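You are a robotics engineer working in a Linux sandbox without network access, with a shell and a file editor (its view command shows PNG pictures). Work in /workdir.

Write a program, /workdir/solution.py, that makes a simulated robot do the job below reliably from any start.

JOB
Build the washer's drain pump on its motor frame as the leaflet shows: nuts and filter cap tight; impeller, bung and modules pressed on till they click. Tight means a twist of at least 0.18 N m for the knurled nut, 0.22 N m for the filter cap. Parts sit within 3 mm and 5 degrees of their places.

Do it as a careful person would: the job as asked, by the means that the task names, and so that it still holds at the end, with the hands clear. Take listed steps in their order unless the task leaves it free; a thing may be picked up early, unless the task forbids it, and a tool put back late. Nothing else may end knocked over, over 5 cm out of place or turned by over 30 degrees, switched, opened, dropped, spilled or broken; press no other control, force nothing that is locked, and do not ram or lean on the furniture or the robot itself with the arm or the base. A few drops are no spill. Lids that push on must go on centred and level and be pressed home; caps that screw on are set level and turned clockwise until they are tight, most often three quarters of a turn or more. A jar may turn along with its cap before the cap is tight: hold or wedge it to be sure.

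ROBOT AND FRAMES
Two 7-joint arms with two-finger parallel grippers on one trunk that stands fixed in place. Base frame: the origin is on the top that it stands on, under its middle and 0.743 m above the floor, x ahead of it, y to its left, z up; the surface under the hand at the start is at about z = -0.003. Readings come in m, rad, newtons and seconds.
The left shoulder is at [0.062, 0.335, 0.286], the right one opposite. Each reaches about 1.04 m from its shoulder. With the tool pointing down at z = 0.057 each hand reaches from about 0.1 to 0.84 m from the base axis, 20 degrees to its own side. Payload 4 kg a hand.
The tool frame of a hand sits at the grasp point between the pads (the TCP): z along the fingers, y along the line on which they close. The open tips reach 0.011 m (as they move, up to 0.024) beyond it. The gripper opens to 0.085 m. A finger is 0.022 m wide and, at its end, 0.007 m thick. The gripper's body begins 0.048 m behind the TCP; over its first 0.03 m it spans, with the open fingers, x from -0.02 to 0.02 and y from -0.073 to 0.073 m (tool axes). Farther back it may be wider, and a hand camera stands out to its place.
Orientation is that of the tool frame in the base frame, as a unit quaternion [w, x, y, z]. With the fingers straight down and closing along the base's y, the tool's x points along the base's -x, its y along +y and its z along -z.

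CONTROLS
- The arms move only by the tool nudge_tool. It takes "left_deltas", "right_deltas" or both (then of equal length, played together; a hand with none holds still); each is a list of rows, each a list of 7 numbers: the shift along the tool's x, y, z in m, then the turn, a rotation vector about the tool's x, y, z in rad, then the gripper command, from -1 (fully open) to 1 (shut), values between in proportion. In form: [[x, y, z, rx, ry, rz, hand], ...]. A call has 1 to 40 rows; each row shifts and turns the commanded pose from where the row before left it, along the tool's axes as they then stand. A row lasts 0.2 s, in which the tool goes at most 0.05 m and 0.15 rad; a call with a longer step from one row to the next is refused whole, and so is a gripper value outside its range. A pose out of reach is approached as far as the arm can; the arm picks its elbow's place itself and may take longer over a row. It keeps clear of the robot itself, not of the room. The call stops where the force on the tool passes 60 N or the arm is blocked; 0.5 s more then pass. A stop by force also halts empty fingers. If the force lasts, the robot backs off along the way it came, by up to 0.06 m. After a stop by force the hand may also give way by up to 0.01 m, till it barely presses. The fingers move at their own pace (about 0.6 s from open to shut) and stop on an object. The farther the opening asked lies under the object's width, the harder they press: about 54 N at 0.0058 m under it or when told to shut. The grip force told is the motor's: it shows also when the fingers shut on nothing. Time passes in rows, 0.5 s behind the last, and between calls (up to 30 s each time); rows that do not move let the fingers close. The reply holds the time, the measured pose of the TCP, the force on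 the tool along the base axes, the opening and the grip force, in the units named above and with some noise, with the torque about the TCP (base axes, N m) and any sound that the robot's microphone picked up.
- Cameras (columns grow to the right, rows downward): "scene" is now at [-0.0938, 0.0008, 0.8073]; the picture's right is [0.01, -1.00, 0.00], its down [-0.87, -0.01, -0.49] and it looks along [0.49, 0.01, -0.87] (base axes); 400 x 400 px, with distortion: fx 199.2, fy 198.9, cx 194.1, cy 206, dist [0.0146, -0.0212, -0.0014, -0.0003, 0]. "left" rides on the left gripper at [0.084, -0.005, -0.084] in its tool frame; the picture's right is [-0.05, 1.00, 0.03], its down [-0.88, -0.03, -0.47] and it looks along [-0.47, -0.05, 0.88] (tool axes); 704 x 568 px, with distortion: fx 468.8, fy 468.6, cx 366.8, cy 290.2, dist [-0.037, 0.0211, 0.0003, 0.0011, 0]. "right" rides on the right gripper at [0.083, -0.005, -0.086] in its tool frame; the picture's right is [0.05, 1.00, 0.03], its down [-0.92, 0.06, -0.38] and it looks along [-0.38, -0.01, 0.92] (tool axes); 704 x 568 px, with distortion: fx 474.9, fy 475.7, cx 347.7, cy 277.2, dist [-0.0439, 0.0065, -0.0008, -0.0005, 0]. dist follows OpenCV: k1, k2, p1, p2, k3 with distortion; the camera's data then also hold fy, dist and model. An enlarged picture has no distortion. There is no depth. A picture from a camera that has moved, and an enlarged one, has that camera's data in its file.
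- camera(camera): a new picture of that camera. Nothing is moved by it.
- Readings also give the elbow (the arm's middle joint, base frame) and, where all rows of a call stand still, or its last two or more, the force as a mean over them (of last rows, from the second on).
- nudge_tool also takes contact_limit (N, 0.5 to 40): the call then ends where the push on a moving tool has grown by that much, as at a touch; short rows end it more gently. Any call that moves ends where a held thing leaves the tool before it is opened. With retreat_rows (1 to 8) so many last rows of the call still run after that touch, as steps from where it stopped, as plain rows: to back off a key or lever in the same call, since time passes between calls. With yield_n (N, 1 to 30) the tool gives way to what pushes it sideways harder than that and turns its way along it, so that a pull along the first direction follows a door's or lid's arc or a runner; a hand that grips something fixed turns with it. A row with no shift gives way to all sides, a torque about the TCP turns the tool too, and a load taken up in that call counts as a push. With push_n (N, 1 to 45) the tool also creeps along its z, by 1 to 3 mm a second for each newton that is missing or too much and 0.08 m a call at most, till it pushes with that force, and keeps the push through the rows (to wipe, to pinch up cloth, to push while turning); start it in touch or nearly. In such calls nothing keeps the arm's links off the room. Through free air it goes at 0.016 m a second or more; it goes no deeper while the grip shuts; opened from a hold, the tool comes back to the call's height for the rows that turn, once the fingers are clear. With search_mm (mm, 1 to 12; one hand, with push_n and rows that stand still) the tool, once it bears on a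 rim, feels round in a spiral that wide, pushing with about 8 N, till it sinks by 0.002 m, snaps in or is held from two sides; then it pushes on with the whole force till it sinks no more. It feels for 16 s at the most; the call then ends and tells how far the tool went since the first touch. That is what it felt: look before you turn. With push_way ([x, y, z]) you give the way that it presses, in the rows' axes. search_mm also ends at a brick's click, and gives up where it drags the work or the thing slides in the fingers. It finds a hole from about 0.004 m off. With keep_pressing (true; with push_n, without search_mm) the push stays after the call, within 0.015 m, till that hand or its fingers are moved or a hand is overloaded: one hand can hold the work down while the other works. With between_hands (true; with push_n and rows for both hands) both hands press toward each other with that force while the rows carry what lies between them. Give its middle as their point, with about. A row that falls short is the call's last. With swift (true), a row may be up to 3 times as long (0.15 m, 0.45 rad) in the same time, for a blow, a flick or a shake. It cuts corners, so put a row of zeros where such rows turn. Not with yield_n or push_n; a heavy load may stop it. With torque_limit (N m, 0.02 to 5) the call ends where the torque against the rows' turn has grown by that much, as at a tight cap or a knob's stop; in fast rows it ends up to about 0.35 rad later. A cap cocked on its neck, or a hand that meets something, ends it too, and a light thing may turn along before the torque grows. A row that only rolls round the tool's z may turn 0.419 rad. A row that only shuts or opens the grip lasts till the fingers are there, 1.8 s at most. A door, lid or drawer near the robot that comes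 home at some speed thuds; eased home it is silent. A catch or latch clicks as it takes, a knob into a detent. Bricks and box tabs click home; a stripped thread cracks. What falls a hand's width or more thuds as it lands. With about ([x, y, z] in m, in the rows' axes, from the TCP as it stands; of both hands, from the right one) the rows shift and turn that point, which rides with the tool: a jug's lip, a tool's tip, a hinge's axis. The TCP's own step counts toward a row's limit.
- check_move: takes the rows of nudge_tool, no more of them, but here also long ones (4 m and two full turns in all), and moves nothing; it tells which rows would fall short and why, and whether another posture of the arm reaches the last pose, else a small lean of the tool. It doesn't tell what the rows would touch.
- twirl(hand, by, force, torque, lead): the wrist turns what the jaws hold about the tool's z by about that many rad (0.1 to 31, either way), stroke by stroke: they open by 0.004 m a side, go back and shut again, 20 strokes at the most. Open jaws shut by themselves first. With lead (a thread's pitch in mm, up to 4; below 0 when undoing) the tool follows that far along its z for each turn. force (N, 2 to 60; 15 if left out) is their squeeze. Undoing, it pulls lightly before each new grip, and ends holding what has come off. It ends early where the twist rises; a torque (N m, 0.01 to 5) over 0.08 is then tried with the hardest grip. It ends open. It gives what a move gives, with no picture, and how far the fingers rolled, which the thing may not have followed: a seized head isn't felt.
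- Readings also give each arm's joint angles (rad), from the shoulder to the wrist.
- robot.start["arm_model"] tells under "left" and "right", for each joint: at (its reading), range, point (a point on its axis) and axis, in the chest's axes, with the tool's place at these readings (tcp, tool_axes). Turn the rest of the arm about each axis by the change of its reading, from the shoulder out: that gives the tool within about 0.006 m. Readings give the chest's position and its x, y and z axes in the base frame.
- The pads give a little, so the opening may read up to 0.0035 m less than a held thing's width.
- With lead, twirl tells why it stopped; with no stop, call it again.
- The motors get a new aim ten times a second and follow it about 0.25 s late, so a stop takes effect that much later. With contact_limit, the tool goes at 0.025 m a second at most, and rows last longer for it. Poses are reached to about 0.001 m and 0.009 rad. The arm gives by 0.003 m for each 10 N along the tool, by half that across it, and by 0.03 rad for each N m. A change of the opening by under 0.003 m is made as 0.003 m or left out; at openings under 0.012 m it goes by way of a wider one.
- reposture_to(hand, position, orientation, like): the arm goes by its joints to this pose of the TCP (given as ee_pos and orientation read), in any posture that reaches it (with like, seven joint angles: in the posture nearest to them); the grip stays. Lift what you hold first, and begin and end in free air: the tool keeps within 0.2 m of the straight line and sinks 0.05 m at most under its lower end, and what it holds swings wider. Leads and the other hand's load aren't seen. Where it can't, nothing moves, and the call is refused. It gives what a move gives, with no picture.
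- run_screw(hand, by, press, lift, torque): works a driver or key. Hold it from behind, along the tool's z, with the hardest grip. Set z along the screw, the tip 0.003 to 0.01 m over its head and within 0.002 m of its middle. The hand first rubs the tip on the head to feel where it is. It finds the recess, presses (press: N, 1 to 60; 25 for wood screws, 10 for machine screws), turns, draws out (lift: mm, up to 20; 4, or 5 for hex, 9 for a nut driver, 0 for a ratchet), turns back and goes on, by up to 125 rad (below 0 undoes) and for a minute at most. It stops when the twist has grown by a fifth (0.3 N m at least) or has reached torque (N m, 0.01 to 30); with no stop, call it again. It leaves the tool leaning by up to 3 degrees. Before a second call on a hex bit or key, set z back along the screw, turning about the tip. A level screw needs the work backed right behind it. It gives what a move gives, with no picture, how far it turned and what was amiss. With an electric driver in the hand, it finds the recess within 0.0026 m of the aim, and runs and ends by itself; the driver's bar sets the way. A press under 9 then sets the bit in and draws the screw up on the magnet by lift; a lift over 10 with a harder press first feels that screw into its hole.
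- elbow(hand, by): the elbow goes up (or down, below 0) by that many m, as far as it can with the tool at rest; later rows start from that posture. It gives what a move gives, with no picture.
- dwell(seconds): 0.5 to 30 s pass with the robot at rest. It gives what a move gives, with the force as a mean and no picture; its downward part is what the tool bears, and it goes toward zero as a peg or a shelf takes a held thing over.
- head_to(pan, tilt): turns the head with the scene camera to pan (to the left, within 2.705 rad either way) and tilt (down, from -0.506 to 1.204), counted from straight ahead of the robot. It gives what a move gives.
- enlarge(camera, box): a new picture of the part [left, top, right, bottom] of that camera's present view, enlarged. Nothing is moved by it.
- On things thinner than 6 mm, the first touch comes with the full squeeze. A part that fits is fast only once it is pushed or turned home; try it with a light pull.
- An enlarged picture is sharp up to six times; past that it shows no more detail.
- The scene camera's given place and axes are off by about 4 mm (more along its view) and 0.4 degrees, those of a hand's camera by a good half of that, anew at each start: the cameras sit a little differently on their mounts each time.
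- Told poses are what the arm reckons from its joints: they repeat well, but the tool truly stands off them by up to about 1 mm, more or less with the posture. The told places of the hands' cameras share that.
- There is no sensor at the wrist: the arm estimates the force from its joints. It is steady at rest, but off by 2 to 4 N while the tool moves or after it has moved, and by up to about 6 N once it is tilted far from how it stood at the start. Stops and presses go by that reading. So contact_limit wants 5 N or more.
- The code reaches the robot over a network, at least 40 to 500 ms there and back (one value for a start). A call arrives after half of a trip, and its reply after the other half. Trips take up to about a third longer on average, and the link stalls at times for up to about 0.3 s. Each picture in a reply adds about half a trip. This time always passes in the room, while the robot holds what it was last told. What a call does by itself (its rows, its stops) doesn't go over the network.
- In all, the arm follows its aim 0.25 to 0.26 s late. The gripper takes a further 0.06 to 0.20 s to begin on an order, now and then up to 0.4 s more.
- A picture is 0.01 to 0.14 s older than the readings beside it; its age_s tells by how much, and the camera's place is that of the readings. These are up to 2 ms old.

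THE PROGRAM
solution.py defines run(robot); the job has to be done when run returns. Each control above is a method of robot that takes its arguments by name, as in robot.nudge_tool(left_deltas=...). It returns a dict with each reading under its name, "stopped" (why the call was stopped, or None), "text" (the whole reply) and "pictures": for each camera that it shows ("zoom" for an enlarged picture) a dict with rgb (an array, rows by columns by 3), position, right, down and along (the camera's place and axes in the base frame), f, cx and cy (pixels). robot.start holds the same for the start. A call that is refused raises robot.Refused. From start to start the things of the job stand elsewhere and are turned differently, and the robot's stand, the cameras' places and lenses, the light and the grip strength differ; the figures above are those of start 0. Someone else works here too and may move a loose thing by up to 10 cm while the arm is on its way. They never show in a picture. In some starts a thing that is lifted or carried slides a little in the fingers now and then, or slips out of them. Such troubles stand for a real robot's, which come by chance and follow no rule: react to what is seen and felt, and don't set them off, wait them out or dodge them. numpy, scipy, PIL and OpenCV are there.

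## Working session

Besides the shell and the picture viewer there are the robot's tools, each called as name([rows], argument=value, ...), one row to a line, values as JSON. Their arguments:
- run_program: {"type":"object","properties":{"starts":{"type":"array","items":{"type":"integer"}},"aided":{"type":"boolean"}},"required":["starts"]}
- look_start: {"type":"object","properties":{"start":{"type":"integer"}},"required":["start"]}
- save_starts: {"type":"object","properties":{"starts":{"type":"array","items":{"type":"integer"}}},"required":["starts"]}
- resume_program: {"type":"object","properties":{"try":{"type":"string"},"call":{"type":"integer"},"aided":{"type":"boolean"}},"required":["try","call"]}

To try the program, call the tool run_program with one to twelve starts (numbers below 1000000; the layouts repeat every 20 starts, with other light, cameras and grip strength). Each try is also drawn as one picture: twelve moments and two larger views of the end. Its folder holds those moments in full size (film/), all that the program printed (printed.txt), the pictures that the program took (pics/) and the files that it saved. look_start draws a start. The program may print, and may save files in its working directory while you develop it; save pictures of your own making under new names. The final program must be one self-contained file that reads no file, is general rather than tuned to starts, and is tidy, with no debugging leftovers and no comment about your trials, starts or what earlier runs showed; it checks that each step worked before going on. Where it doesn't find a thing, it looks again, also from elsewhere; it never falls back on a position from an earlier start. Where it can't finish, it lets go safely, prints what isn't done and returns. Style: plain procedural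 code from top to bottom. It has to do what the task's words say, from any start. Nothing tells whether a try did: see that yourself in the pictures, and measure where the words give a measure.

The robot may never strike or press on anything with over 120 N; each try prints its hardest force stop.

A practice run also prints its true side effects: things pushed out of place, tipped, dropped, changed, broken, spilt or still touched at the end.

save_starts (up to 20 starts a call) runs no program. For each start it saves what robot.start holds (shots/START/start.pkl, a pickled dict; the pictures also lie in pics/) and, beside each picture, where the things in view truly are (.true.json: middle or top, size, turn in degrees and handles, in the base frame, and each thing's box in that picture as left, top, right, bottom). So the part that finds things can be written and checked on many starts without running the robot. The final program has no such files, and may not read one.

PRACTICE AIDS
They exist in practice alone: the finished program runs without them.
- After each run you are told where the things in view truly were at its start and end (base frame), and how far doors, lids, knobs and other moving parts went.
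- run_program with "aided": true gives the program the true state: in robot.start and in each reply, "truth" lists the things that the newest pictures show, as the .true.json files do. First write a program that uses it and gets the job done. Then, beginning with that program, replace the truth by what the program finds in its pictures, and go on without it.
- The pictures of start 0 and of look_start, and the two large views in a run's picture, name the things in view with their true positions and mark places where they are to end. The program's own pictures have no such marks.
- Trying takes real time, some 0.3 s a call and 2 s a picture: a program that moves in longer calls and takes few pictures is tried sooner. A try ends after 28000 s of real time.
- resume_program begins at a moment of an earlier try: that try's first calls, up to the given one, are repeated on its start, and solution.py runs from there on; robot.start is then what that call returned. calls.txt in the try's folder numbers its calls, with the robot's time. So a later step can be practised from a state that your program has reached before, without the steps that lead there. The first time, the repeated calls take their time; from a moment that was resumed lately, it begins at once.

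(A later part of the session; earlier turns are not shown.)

```bash
cd /workdir && sed -n 1,520p solution.py
```

```text
"""Builds the washer's drain pump on its motor frame.

The hand cameras map the bench, and are calibrated on the frame by sight and touch. Then each part, in the
leaflet's order, is located by fitting its shape to a picture, turned upright by way of the bench if need be,
lowered onto its pins, pressed till it clicks or screwed tight, and checked in its seat. A part that slips
or has been moved is looked for again.
"""

from contextlib import suppress
from itertools import product

import cv2
import numpy as np
from scipy import ndimage
from scipy.optimize import least_squares
from scipy.spatial.transform import Rotation

MM = 0.001
X, Y, Z = np.eye(3)
HANDS = ("left", "right")


# ---------------------------------------------------------------- poses (4 x 4 matrices)

def turn(vector):
    return cv2.Rodrigues(np.asarray(vector, float))[0]


def turn_vector(matrix):
    return Rotation.from_matrix(matrix[:3, :3]).as_rotvec()


def pose(place=(0, 0, 0), axes=np.eye(3)):
    result = np.eye(4)
    result[:3, :3], result[:3, 3] = axes, place
    return result


def spin(vector):
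    return pose(axes=turn(vector))


def inverse(a):
    return pose(-a[:3, :3].T @ a[:3, 3], a[:3, :3].T)


def apply(a, points):
    return points @ a[:3, :3].T + a[:3, 3]


def raised(a, height):
    return pose(height * Z) @ a


def yaw_of(a):
    return np.arctan2(a[1, 0], a[0, 0])


def wrap(angle, period=2 * np.pi):
    return (angle + period / 2) % period - period / 2


def length(vectors):
    return np.linalg.norm(vectors, axis=-1)


def unit(vectors):
    return vectors / (length(vectors)[..., None] + 1e-12)


def gap(a, b):
    """Distance and angle between two poses."""
    return length(a[:3, 3] - b[:3, 3]), length(turn_vector(inverse(a) @ b))


# ---------------------------------------------------------------- shapes
# A shape is a list of convex solids. Each has corner points, bounding planes, the planes of
# its bore (if any) and rims: closed runs of points that show as edges from one side.

def circle(radius, height, count=40):
    angles = np.arange(count) * 2 * np.pi / count
    return np.c_[radius * np.cos(angles), radius * np.sin(angles), np.full(count, float(height))]


def oblong(half_x, half_y, height):
    return np.array([[half_x, half_y, height], [-half_x, half_y, height],
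                     [-half_x, -half_y, height], [half_x, -half_y, height]], float)


def walls(outline):
    normals = unit(np.cross(np.roll(outline, -1, 0) - outline, Z))
    return np.c_[normals, -(normals * outline).sum(1)]


def solid(points, outline, low, high, bore, rims, at):
    planes = np.vstack([walls(outline), [0, 0, 1, -high], [0, 0, -1, low]])
    body = dict(points=np.vstack(points), planes=planes, rims=rims,
                bore=np.zeros((0, 4)) if bore is None else walls(bore))
    return placed([body], pose((*at, 0)))


def disc(radius, low, high, bevel=0.0, bore=0.0, at=(0, 0)):
    points = [circle(radius - bevel, low), circle(radius, low + bevel),
              circle(radius, high - bevel), circle(radius - bevel, high)]
    rims = []
    for height, side in ((high, 1), (low, -1)):
        rings = {(radius, bevel), (radius - bevel, 0.0)} | ({(bore, 0.9), (bore + 0.9, 0.0)} if bore else set())
        rims += [(circle(size, height - side * sunk), side * Z) for size, sunk in sorted(rings)]
    return solid(points, circle(radius - bevel / 2, 0, 20), low, high,
                 circle(1.02 * bore + 0.9, 0, 20) if bore else None, rims, at)


def block(size_x, size_y, low, high, rounding=0.0, hole=(0, 0), at=(0, 0)):
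    half_x, half_y = size_x / 2 - rounding, size_y / 2 - rounding
    core = np.vstack([oblong(half_x, half_y, low + rounding), oblong(half_x, half_y, high - rounding)])
    ball = np.vstack([circle(np.cos(a), np.sin(a), 12) for a in np.radians(range(-90, 91, 30))])
    points = (core[:, None] + rounding * ball).reshape(-1, 3) if rounding else core
    edge = 0.7 * rounding
    rims = []
    for height, side in ((high, 1), (low, -1)):
        if rounding < 0.7:
            rims.append((oblong(half_x + edge, half_y + edge, height - side * (rounding - edge)), side * Z))
        if hole[0]:
            rims.append((oblong(hole[0] / 2, hole[1] / 2, height), side * Z))
    return solid([points], oblong(half_x + edge, half_y + edge, 0), low + rounding - edge,
                 high - rounding + edge, oblong(hole[0] / 2, hole[1] / 2, 0) if hole[0] else None, rims, at)


def placed(shape, a, scale=1.0):
    a = a * [scale, scale, scale, 1]
    back = np.linalg.inv(a)

    def moved(planes):
        return planes @ back / length(planes @ back[:, :3])[:, None]
    return [dict(points=apply(a, body["points"]), planes=moved(body["planes"]), bore=moved(body["bore"]),
                 rims=[(apply(a, rim), a[:3, :3] @ side / scale) for rim, side in body["rims"]])
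            for body in shape]


def pair(shape):
    """The shape and its mirror image across the plane x = 0."""
    return shape + placed(shape, pose(axes=np.diag([-1, 1, 1])))


def corners(shape):
    return np.vstack([body["points"] for body in shape])


def hidden(points, eye, shape, owner=None):
    """Which points the solids hide from the eye; owner names a solid that a point ignores."""
    result = np.zeros(len(points), bool)
    rays = unit(eye - points)
    for index, body in enumerate(shape):
        middle = body["points"].mean(0)
        reach = length(body["points"] - middle).max()
        near = ~result & (length(np.cross(middle - points, rays)) < reach)
        near = np.flatnonzero(near if owner is None else near & (owner != index))
        normals, offsets = body["planes"][:, :3], body["planes"][:, 3] + 0.08 * MM
        slope = rays[near] @ normals.T + 1e-12
        crossing = -(points[near] @ normals.T + offsets) / slope
        enters = np.where(slope < 0, crossing, 0).max(1, initial=0)
        leaves = np.where(slope > 0, crossing, 9).min(1, initial=9)
        blocked = leaves > enters
        if len(body["bore"]):
            ends = points[near] + np.array([enters, leaves])[..., None] * rays[near]
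            blocked &= (ends @ body["bore"][:, :3].T + body["bore"][:, 3]).max((0, 2), initial=0) > 0.08 * MM
        result[near] = blocked
    return result


# ---------------------------------------------------------------- the kit
# Sizes are in mm at scale 1. Each part stands on z = 0 the way up that it is fitted. The
# frame's x runs to the right along its length, its y to the back, away from the sockets.

def ring(radius, bore, height):
    return disc(radius, 0, height, 0.5, bore)


SLOPE = np.radians(61)
SHAPES = {
    "frame": (block(209.2, 117.4, 0, 10, 1, at=(0, -9.1)) + block(156, 58, 10, 24, 0.5) + disc(3, 23, 42, 0.9)
              + pair(disc(3.7, 10, 11.3, at=(95, 40)) + disc(3.7, 10, 11.3, at=(95, -58.1))
                     + block(13, 13, 22, 54, 1.2, at=(29.7, 0)) + disc(7, 24, 56, at=(66, 0))
                     + disc(3, 55, 101.5, 0.8, at=(66, 0)) + block(26, 20, 10, 20, 1, at=(40, -55))
                     + block(9.3, 3.5, 19, 30, 0.7, at=(40, -55)))),
    "leaflet": placed(block(424, 304, -4, 0, at=(0, 152)), pose(2 * Z, turn(SLOPE * X))),
    "rotor": disc(11.5, 0, 29, 1) + disc(4, 28, 55, 0.5) + disc(3, 54, 64, 0.9),
    "coil": (block(28.2, 28.2, 0, 1.8, 0.3, (16.3, 16.3)) + block(27.1, 27.1, 1.8, 26.2, 0.3, (16.3, 16.3))
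             + block(28.2, 28.2, 26.2, 28, 0.3, (16.3, 16.3))),
    "plate": block(158, 58, 0, 8, 0.3) + disc(19.4, 7, 21, 0.5, 16.6) + pair(disc(10, 7, 16, 0.5, 3.5, at=(66, 0))),
    "gasket": ring(28, 20, 8),
    "seal": ring(11, 4.3, 11),
    "impeller": disc(7.5, 0, 14, 1) + block(31, 3, 0.6, 12.6, 0.7) + block(3, 31, 0.6, 12.6, 0.7),
    "housing": (ring(26, 19.9, 62) + block(156, 22, 0, 6, 0.3) + pair(disc(3.9, 5.9, 6.1, at=(66, 0)))
                + block(18, 30, 1.5, 19.4, 1, at=(0, -37.5)) + disc(4, 18, 29.5, 0.8, at=(0, -45))
                + placed(disc(11, 22, 53.5, 0.5) + disc(12, 46, 49), pose(30 * Z, turn(-np.pi / 2 * X)))),
    "buffer": ring(9, 3.5, 9),
    "nut": disc(13, 4.5, 15, 0.5, 3.4) + disc(7, 0, 5, 0.5, 3.4),
    "filter": disc(18.8, 0, 45, 1),
    "cap": disc(29.5, 0, 28, 1) + block(43.3, 12, 27, 42, 2),
    "capacitor": block(22, 15, 0, 26, 1.9),
    "cut-out": block(22, 15, 0, 26, 1.9),
    "bung": disc(8, 0, 18, 1),
}

# Ranges of hue (degrees), colour strength and brightness, all taken against the bench top.
ANY = (-999, 999)
PAINTS = {
    "red": ((0, 58), (0.45, 9), ANY),
    "copper": ((10, 62), (0.3, 9), (-9, -0.1)),
    "orange": ((38, 82), (0.45, 9), ANY),
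    "yellow": ((63, 96), (0.3, 9), ANY),
    "brass": ((56, 94), (0.3, 9), ANY),
    "green": ((140, 220), (0.1, 0.5), (-9, -0.2)),
    "teal": ((186, 225), (0.28, 9), ANY),
    "blue": ((222, 262), (0.25, 9), ANY),
    "card": ((30, 95), (0.2, 9), ANY),
    "wood": ((15, 95), (0.11, 0.7), (-0.14, 9)),
    "cream": ((40, 130), (0.09, 0.35), (0, 9)),
    "white": (ANY, (-9, 0.3), (0.14, 9)),
    "black": (ANY, (-9, 0.17), (-9, -0.42)),
}

# Per kind: its paints, how far its edges count without them, the width and height of the patch
# that it makes from above, the share of a turn after which it looks the same (0 if it is round),
# and which of its own directions may point down when it lies on the bench.
KINDS = {
    "frame": dict(paints="green", plain=0.6, patch=(190, 10), period=1, downs=[-Z]),
    "cap": dict(paints="blue", plain=0, patch=(58, 22), period=1 / 2, downs=[-Z, X, Y, unit(0.51 * Y + 0.86 * Z)]),
    "gasket": dict(paints="red", plain=0, patch=(80, 5), period=0, downs=[-Z]),
    "capacitor": dict(paints="blue", plain=0, patch=(23, 10), period=1 / 2, downs=[Y, X, -Z]),
    "cut-out": dict(paints="red", plain=0, patch=(23, 10), period=1 / 2, downs=[Y, X, -Z]),
    "seal": dict(paints="teal", plain=0, patch=(22, 7), period=0, downs=[-Z, Y]),
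    "bung": dict(paints="orange", plain=0.1, patch=(16, 12), period=0, downs=[-Z, Y]),
    "impeller": dict(paints="yellow", plain=0.2, patch=(22, 10), period=1 / 4, downs=[-Z, Z, unit(X + Y)]),
    "nut": dict(paints="brass", plain=0.2, patch=(26, 12), period=0, downs=[-Z, Z, Y]),
    "coil": dict(paints="copper cream white", plain=0.4, patch=(30, 20), period=1 / 4, downs=[-Z, Y]),
    "plate": dict(paints="cream white", plain=0.7, patch=(100, 12), period=1 / 2, downs=[-Z, Z]),
    "filter": dict(paints="white", plain=0.8, patch=(38, 36), period=0, downs=[-Z, Y]),
    "rotor": dict(paints="black", plain=0.2, patch=(23, 18), period=0, downs=[-Z, Y]),
    "buffer": dict(paints="black", plain=0.2, patch=(18, 6), period=0, downs=[-Z, Y]),
    "housing": dict(paints="black", plain=1, patch=(44, 50), period=1, downs=[-Z, *unit(np.array(
        [[0.52, -0.73, 0.45], [-0.52, -0.73, 0.45], [0.6, 0.57, 0.56], [-0.6, 0.57, 0.56]])), Z]),
}
# The share of the outline that usually shows, for the kinds whose edges are faint.
FAINT = {"housing": 0.65, "cap": 0.8, "plate": 0.9}
MODULES = ("capacitor", "cut-out")
CLICKS = MODULES + ("impeller", "bung")
THREADS = {"nut": (1.0, 0.33), "cap": (3.0, 0.38)}


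def tip_reach(opening):
    """How far the finger tips stand beyond the TCP at this opening."""
    return np.sqrt(0.0575 ** 2 - (opening / 2 - 0.0057) ** 2) - 0.033


def finger_shape(opening):
    """Both fingers with their links, in the tool's frame."""
    tip, pad = tip_reach(opening) / MM, opening / 2 / MM
    knuckle, root = np.array([0, pad + 25.5, tip - 51]), np.array([0, 53 + 0.25 * pad, -66 - 0.5 * pad])
    along = unit(knuckle - root)
    finger = (block(22, 7.5, tip - 38, tip, at=(0, pad + 3.75))
              + block(15, 8, tip - 40, tip - 6, at=(0, pad + 10))
              + block(31, 17, -62, tip - 36, at=(0, pad + 7.5))
              + placed(block(30, 16, -8, length(knuckle - root) + 8),
                       pose(root, np.array([X, np.cross(along, X), along]).T)))
    return placed(finger + placed(finger, spin(np.pi * Z)), np.eye(4), MM)


def wrist_shape(mount):
    """The gripper's body, the wrist and what rides on them, in the tool's frame."""
    body = (block(42, 100, -100, -58) + disc(44, -330, -98) + block(24, 40, -126, -86, at=(-45, 0))
            + block(50, 100, -165, -125, at=(55, 0)) + block(50, 12, -130, -100, at=(60, 0)))
    return placed(body, np.eye(4), MM) + placed(block(28, 28, -32, -2), mount, MM)


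# ---------------------------------------------------------------- fitting shapes to pictures
# A view holds an undistorted picture, its lens (f, centre) and the camera's pose (eye).

def tones(rgb):
    """Log brightness and two log colour ratios; shade changes only the first of them."""
    red, green, blue = np.moveaxis(np.log(np.asarray(rgb, np.float32) + 20), -1, 0)
    return np.stack([(red + green + blue) / 3, red - green, (red + green) / 2 - blue], -1)


def project(view, points):
    local = apply(inverse(view["eye"]), points)
    return view["centre"] + view["f"] * local[..., :2] / np.maximum(local[..., 2:], 0.01)


def on_level(view, pixels, height):
    """Where the rays through these pixels meet a level plane."""
    flat = (np.asarray(pixels, float) - view["centre"]) / view["f"]
    rays = flat @ view["eye"][:3, :2].T + view["eye"][:3, 2]
    return view["eye"][:3, 3] + rays * (height - view["eye"][2, 3]) / np.minimum(rays[..., 2:], -0.05)


def in_picture(view, pixels, margin=2):
    return ((pixels >= margin) & (pixels < np.array(view["rgb"].shape[1::-1]) - 1 - margin)).all(-1)


def sample(image, pixels):
    return cv2.remap(image, np.asarray(pixels, np.float32), None, cv2.INTER_LINEAR,
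                     borderMode=cv2.BORDER_REPLICATE)


def edges_of(view, shape, covers, spacing):
    """Visible points along a shape's edges, their normals in the picture, and which lie on outlines."""
    eye = view["eye"][:3, 3]
    points, normals, owner = [], [], []
    for index, body in enumerate(shape):
        hull = cv2.convexHull(project(view, body["points"]).astype(np.float32), returnPoints=False)
        runs = [(body["points"][hull[:, 0]], index)]
        runs += [(rim, -1) for rim, side in body["rims"] if side @ unit(eye - rim.mean(0)) > 0.2]
        for run_points, whose in runs:
            closed = np.vstack([run_points, run_points[:1]])
            steps = np.diff(project(view, closed), axis=0)
            way = np.r_[0, np.cumsum(length(steps))]
            count = int(np.clip(way[-1] * length(closed[0] - eye) / view["f"] / spacing, 8, 400))
            stops = np.interp((np.arange(count) + 0.5) / count * way[-1], way, np.arange(len(way)))
            first = np.minimum(stops.astype(int), len(steps) - 1)
            points.append(closed[first] + (stops - first)[:, None] * (closed[first + 1] - closed[first]))
            normals.append(unit(steps[first][:, ::-1] * [1, -1]))
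            owner.append(np.full(count, whose))
    points, normals, owner = np.vstack(points), np.vstack(normals), np.concatenate(owner)
    seen = in_picture(view, project(view, points))
    seen[seen] = ~hidden(points[seen], eye, shape + covers + view["fingers"], owner[seen])
    return points[seen], normals[seen], owner[seen] >= 0


def nearest_edges(view, pixels, normals, reach):
    """Offsets along the normals to the likeliest edges in the picture, and their strengths (0 to 1)."""
    stride = max(1.0, reach / 6)
    offsets = np.arange(-int(2 * reach / stride) - 3, int(2 * reach / stride) + 4) * stride
    probes = pixels[:, None] + offsets[:, None] * normals[:, None]
    sideways = (normals[:, ::-1] * [1, -1])[:, None] * stride
    profile = np.mean([sample(view["tones"], probes + k * sideways) for k in (-2.4, -1.2, 0, 1.2, 2.4)], 0)
    slope = length((profile[:, 2:] - profile[:, :-2]) * [1, 1.3, 1.3])
    before, middle, after = slope[:, :-2], slope[:, 1:-1], slope[:, 2:]
    strength = middle ** 2 / (middle ** 2 + 0.05 ** 2)
    merit = strength * middle ** 0.3 * np.exp(-0.5 * (offsets[2:-2] / reach) ** 2)
    merit *= (middle >= before) & (middle > after)
    best = np.arange(len(pixels)), merit.argmax(1)
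    fraction = 0.5 * (after - before)[best] / np.maximum((2 * middle - before - after)[best], 1e-6)
    return offsets[2:-2][best[1]] + stride * np.clip(fraction, -0.5, 0.5), strength[best] * (merit[best] > 0)


def fit(views, shape, start, play, covers=(), reach=2 * MM, axes=np.eye(3), pivot=None):
    """Refine a shape's pose on the edges in the views. play gives how far it may be off: shifts
    along and turns about the given axes. Returns the pose and the share of its outline that was met."""
    result = start.copy()
    middle = (corners(shape).min(0) + corners(shape).max(0)) / 2 if pivot is None else pivot
    spacing = max(0.6 * MM, length(corners(shape) - middle).max() / 55)
    play = np.maximum(play, 1e-7)
    both = np.kron(np.eye(2), axes)
    reaches = [r for r in reach * 0.7 ** np.arange(12) if r > 0.2 * MM] + [0.18 * MM] * 2
    support = 0.0
    for reach in reaches:
        centre = apply(result, middle)
        rows = []
        for view in views:
            points, normals, outline = edges_of(view, placed(shape, result), list(covers), spacing)
            if len(points) < 8:
                continue
            local = apply(inverse(view["eye"]), points)
            pixel = local[:, 2] / view["f"]
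            width = max(reach / pixel.mean(), 1.0)
            offset, strength = nearest_edges(view, project(view, points), normals, width)
            way = np.c_[normals, -(normals * local[:, :2]).sum(1) / local[:, 2]] @ view["eye"][:3, :3].T
            rows.append(np.c_[np.c_[way, np.cross(points - centre, way)] @ both, offset * pixel,
                              width * pixel, strength, outline])
        if not rows:
            return start, 0.0
        rows = np.vstack(rows)
        slopes, (offset, width, strength, outline) = rows[:, :6], rows[:, 6:].T
        drift = np.r_[centre - apply(start, middle), turn_vector(result @ inverse(start))] @ both
        step = np.zeros(6)
        for tolerance in (1.5, 0.8, 0.5, 0.5):
            agree = strength / (1 + ((offset - slopes @ step) / (tolerance * width)) ** 2) ** 2
            weights = agree * (0.5 + 0.5 * outline) * spacing / (3 * MM) / (0.05 * MM + 0.25 * width) ** 2
            step = np.linalg.solve(slopes.T @ (weights[:, None] * slopes) + np.diag(play ** -2.0),
                                   slopes.T @ (weights * offset) - drift / play ** 2)
        met = np.abs(offset - slopes @ step) < np.maximum(width, 0.3 * MM)
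        support = (strength * met * outline).sum() / max(outline.sum(), 8)
        step = both @ step
        result = pose(centre + step[:3], turn(step[3:])) @ pose(-centre) @ result
    return result, support


# ---------------------------------------------------------------- finding things on the bench

CORNER = np.array([-0.06, -0.84])
world = dict(level=0.0, scale=0.96, cartons=np.zeros((420, 240), np.float32), frame=pose(-Z), leaflet=[], wall=9.0)
parts = []


def shape_of(kind, a=np.eye(4)):
    return placed(SHAPES[kind], a, world["scale"] * MM)


def middle_of(kind):
    return corners(shape_of(kind))[:, 2].max() / 2 * Z


def size_of(kind):
    return length(np.ptp(corners(shape_of(kind)), axis=0))


def bottom_of(kind, a):
    return corners(shape_of(kind, a))[:, 2].min()


def grid(xs, ys):
    return np.stack(np.meshgrid(xs, ys), -1)


def against_bench(view):
    """Hue, colour strength and brightness of each pixel, taken against the bench top round it."""
    height, width = view["rgb"].shape[:2]
    small = view["tones"][4::8, 4::8]
    spots = on_level(view, grid(range(4, width, 8), range(4, height, 8)), world["level"])
    inside = 0.02 + ((np.abs(spots[..., 0] - 0.35) < 0.33) & (np.abs(spots[..., 1]) < 0.5))
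    inside = inside * (small[..., 0] > np.percentile(small[..., 0], 70) - 0.7)
    tint = np.array([0.03, 0.1])
    for spread in (0.15, 0.1, 0.07, 0.05, 0.04):
        weights = inside * np.exp(-0.5 * (length(small[..., 1:] - tint) / spread) ** 2) + 1e-9
        tint = np.average(small[..., 1:].reshape(-1, 2), 0, weights.ravel())
    light = np.median(small[..., 0][weights > 0.3 * weights.max()])
    blur = min(0.07 * view["f"] / 8 / np.median(length(spots - view["eye"][:3, 3])), 40)
    for _ in range(3):
        share = weights * np.exp(-0.5 * ((small[..., 0] - light) / 0.2) ** 2) + 1e-9
        light = cv2.GaussianBlur(share * small[..., 0], (0, 0), blur) / cv2.GaussianBlur(share, (0, 0), blur)
    colour = view["tones"][..., 1:] - np.float32(tint)
    return np.dstack([np.degrees(np.arctan2(colour[..., 1], colour[..., 0])) % 360, length(colour),
                      view["tones"][..., 0] - cv2.resize(np.float32(light), (width, height))])


def painted(view, paints):
    """How well each pixel agrees with one of these paints (0 to 1)."""
    if "colours" not in view:
        view["colours"] = against_bench(view)
        detail = length(view["tones"] - cv2.GaussianBlur(view["tones"], (0, 0), 1.5))
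        view["detail"] = np.uint8(255 * np.clip(cv2.blur(detail, (5, 5)) / 0.02 - 0.4, 0, 1))
    if paints not in view:
        ranges = np.float32([PAINTS[name] for name in paints.split()])
        inside = [(np.minimum(view["colours"] - low, high - view["colours"]) / np.float32([10, 0.1, 0.16])).min(-1)
                  for low, high in ranges.transpose(0, 2, 1)]
        view[paints] = np.uint8(255 * np.clip(0.5 + np.max(inside, 0), 0, 1))
    return view[paints] / np.float32(255)


def covered(view, pixels, shape, distance=2.0):
    """Which pixels show the shape within that distance of the camera."""
    eye = view["eye"][:3, 3]
    rays = unit((pixels - view["centre"]) / view["f"] @ view["eye"][:3, :2].T + view["eye"][:3, 2])
    return hidden(eye + distance * rays, eye, shape)


def distinct(found, distance, angle):
    """The (pose, score) entries, best first, without those that lie near a better one."""
    kept = []
    for where, score in sorted(found, key=lambda entry: -entry[1])[:30]:
        if not any(np.less(gap(where, better), (distance, angle)).all() for better, _ in kept):
            kept.append((where, score))
    return kept


def match(view, shape, poses, spread, paints, covers):
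    """The poses, each shifted on the bench by up to spread to where its edges fit best; best first."""
    size = length(np.ptp(corners(shape), axis=0))
    middle = apply(poses[0], corners(shape).mean(0))
    pixel = length(middle - view["eye"][:3, 3]) / view["f"]
    step = max(1.0, min(size / 30, 0.001 + size / 80) / pixel)
    slack = int(spread / pixel / step) + 1
    half = int(1.1 * size / pixel / step) + slack
    origin = project(view, middle) - half * step
    window = origin + step * grid(range(2 * half + 1), range(2 * half + 1))
    patch = sample(cv2.blur(view["tones"], (int(step) | 1,) * 2), window) * np.float32([1, 1.3, 1.3])
    slope_y, slope_x = np.gradient(patch, axis=(0, 1))
    field = ((slope_x + 1j * slope_y) ** 2).sum(-1)
    field *= 1 / (np.abs(field) + 0.3 * ndimage.maximum_filter(np.abs(field), 5) + 0.025 ** 2)
    if paints:
        field *= 0.4 + 0.6 * ndimage.maximum_filter(sample(painted(view, paints), window), 5)
    shifts = grid(range(-slack, slack + 1), range(-slack, slack + 1)).reshape(-1, 2)
    found = []
    for guess in poses:
        points, normals, outline = edges_of(view, placed(shape, guess), covers, 2 * pixel * step)
        cells = np.clip(np.int32((project(view, points) - origin) / step + 0.5), slack, 2 * half - slack)
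        weights = (0.3 + 0.7 * outline) * (normals[:, 0] - 1j * normals[:, 1]) ** 2
        scores = (field.ravel()[(shifts[:, None] + cells) @ [1, 2 * half + 1]] @ weights).real
        place = on_level(view, project(view, middle) + step * shifts[scores.argmax()], middle[2])
        found.append((pose(place - middle) @ guess, scores.max() / (np.abs(weights).sum() + 8)))
    return distinct(found, 9, 0.4)


def paint_share(view, shape, paints, covers):
    """How much better the paints fill the shape's outline than its surroundings, and how much of it shows."""
    outline = project(view, corners(shape))
    low, high = outline.min(0) - 0.15 * np.ptp(outline, axis=0), outline.max(0) + 0.15 * np.ptp(outline, axis=0)
    pixels = grid(*np.linspace(low, high, 28).T).reshape(-1, 2)
    inside = covered(view, pixels, shape)
    seen = in_picture(view, pixels) & ~covered(view, pixels, covers + view["fingers"],
                                               length(corners(shape).mean(0) - view["eye"][:3, 3]))
    values = sample(painted(view, paints), pixels[None])[0]
    shares = [(values * part).sum() / (part.sum() + 3) for part in (seen & inside, seen & ~inside)]
    return shares[0] - 0.7 * shares[1], (seen & inside).sum() / (inside.sum() + 1)


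def resting(kind, place, down, yaw):
    """The pose of a part that lies on the bench with this direction of its own down, its middle over the place."""
    axis = np.cross(down, -Z) if abs(down[2]) < 0.99 else X
    axes = turn(yaw * Z) @ turn(unit(axis) * np.arccos(-unit(down)[2]))
    height = world["level"] - (corners(shape_of(kind)) @ axes[2]).min()
    return pose([*(place - axes @ middle_of(kind))[:2], height], axes)


def stances(kind, place, downs, step=None):
    """Poses in which a part may lie at the place, turned in steps."""
    step = step or np.clip(0.016 / np.ptp(corners(shape_of(kind))), 0.1, 0.27)
    return [resting(kind, place, down, yaw) for down in downs
```

```bash
cd /workdir && python3 - <<'E'
import glob,cv2,numpy as np,os
fs=sorted(glob.glob('runs/048_start138/pics/*.png'),key=lambda f:int(os.path.basename(f).split('_')[0]))[-48:]
t=[]
for f in fs:
    im=cv2.imread(f); im=cv2.resize(im,(240,200),interpolation=cv2.INTER_AREA)
    cv2.putText(im,os.path.basename(f)[:3],(3,14),0,0.5,(0,255,255),1); t.append(im)
cv2.imwrite('tmp/m138.png',np.vstack([np.hstack(t[i:i+8]) for i in range(0,48,8)]))
t=[]
for s in [121,122,124,126,127,128,129,130,131,132,133,138]:
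    fs=sorted(glob.glob(f'runs/048_start{s}/pics/*.png'),key=lambda f:int(os.path.basename(f).split('_')[0]))[-2:]
    for f in fs:
        im=cv2.imread(f); im=cv2.resize(im,(320,280),interpolation=cv2.INTER_AREA)
        cv2.putText(im,str(s),(3,16),0,0.6,(0,255,255),2); t.append(im)
cv2.imwrite('tmp/m048.png',np.vstack([np.hstack(t[i:i+6]) for i in range(0,24,6)]))
E
```

```text
(no output)
```

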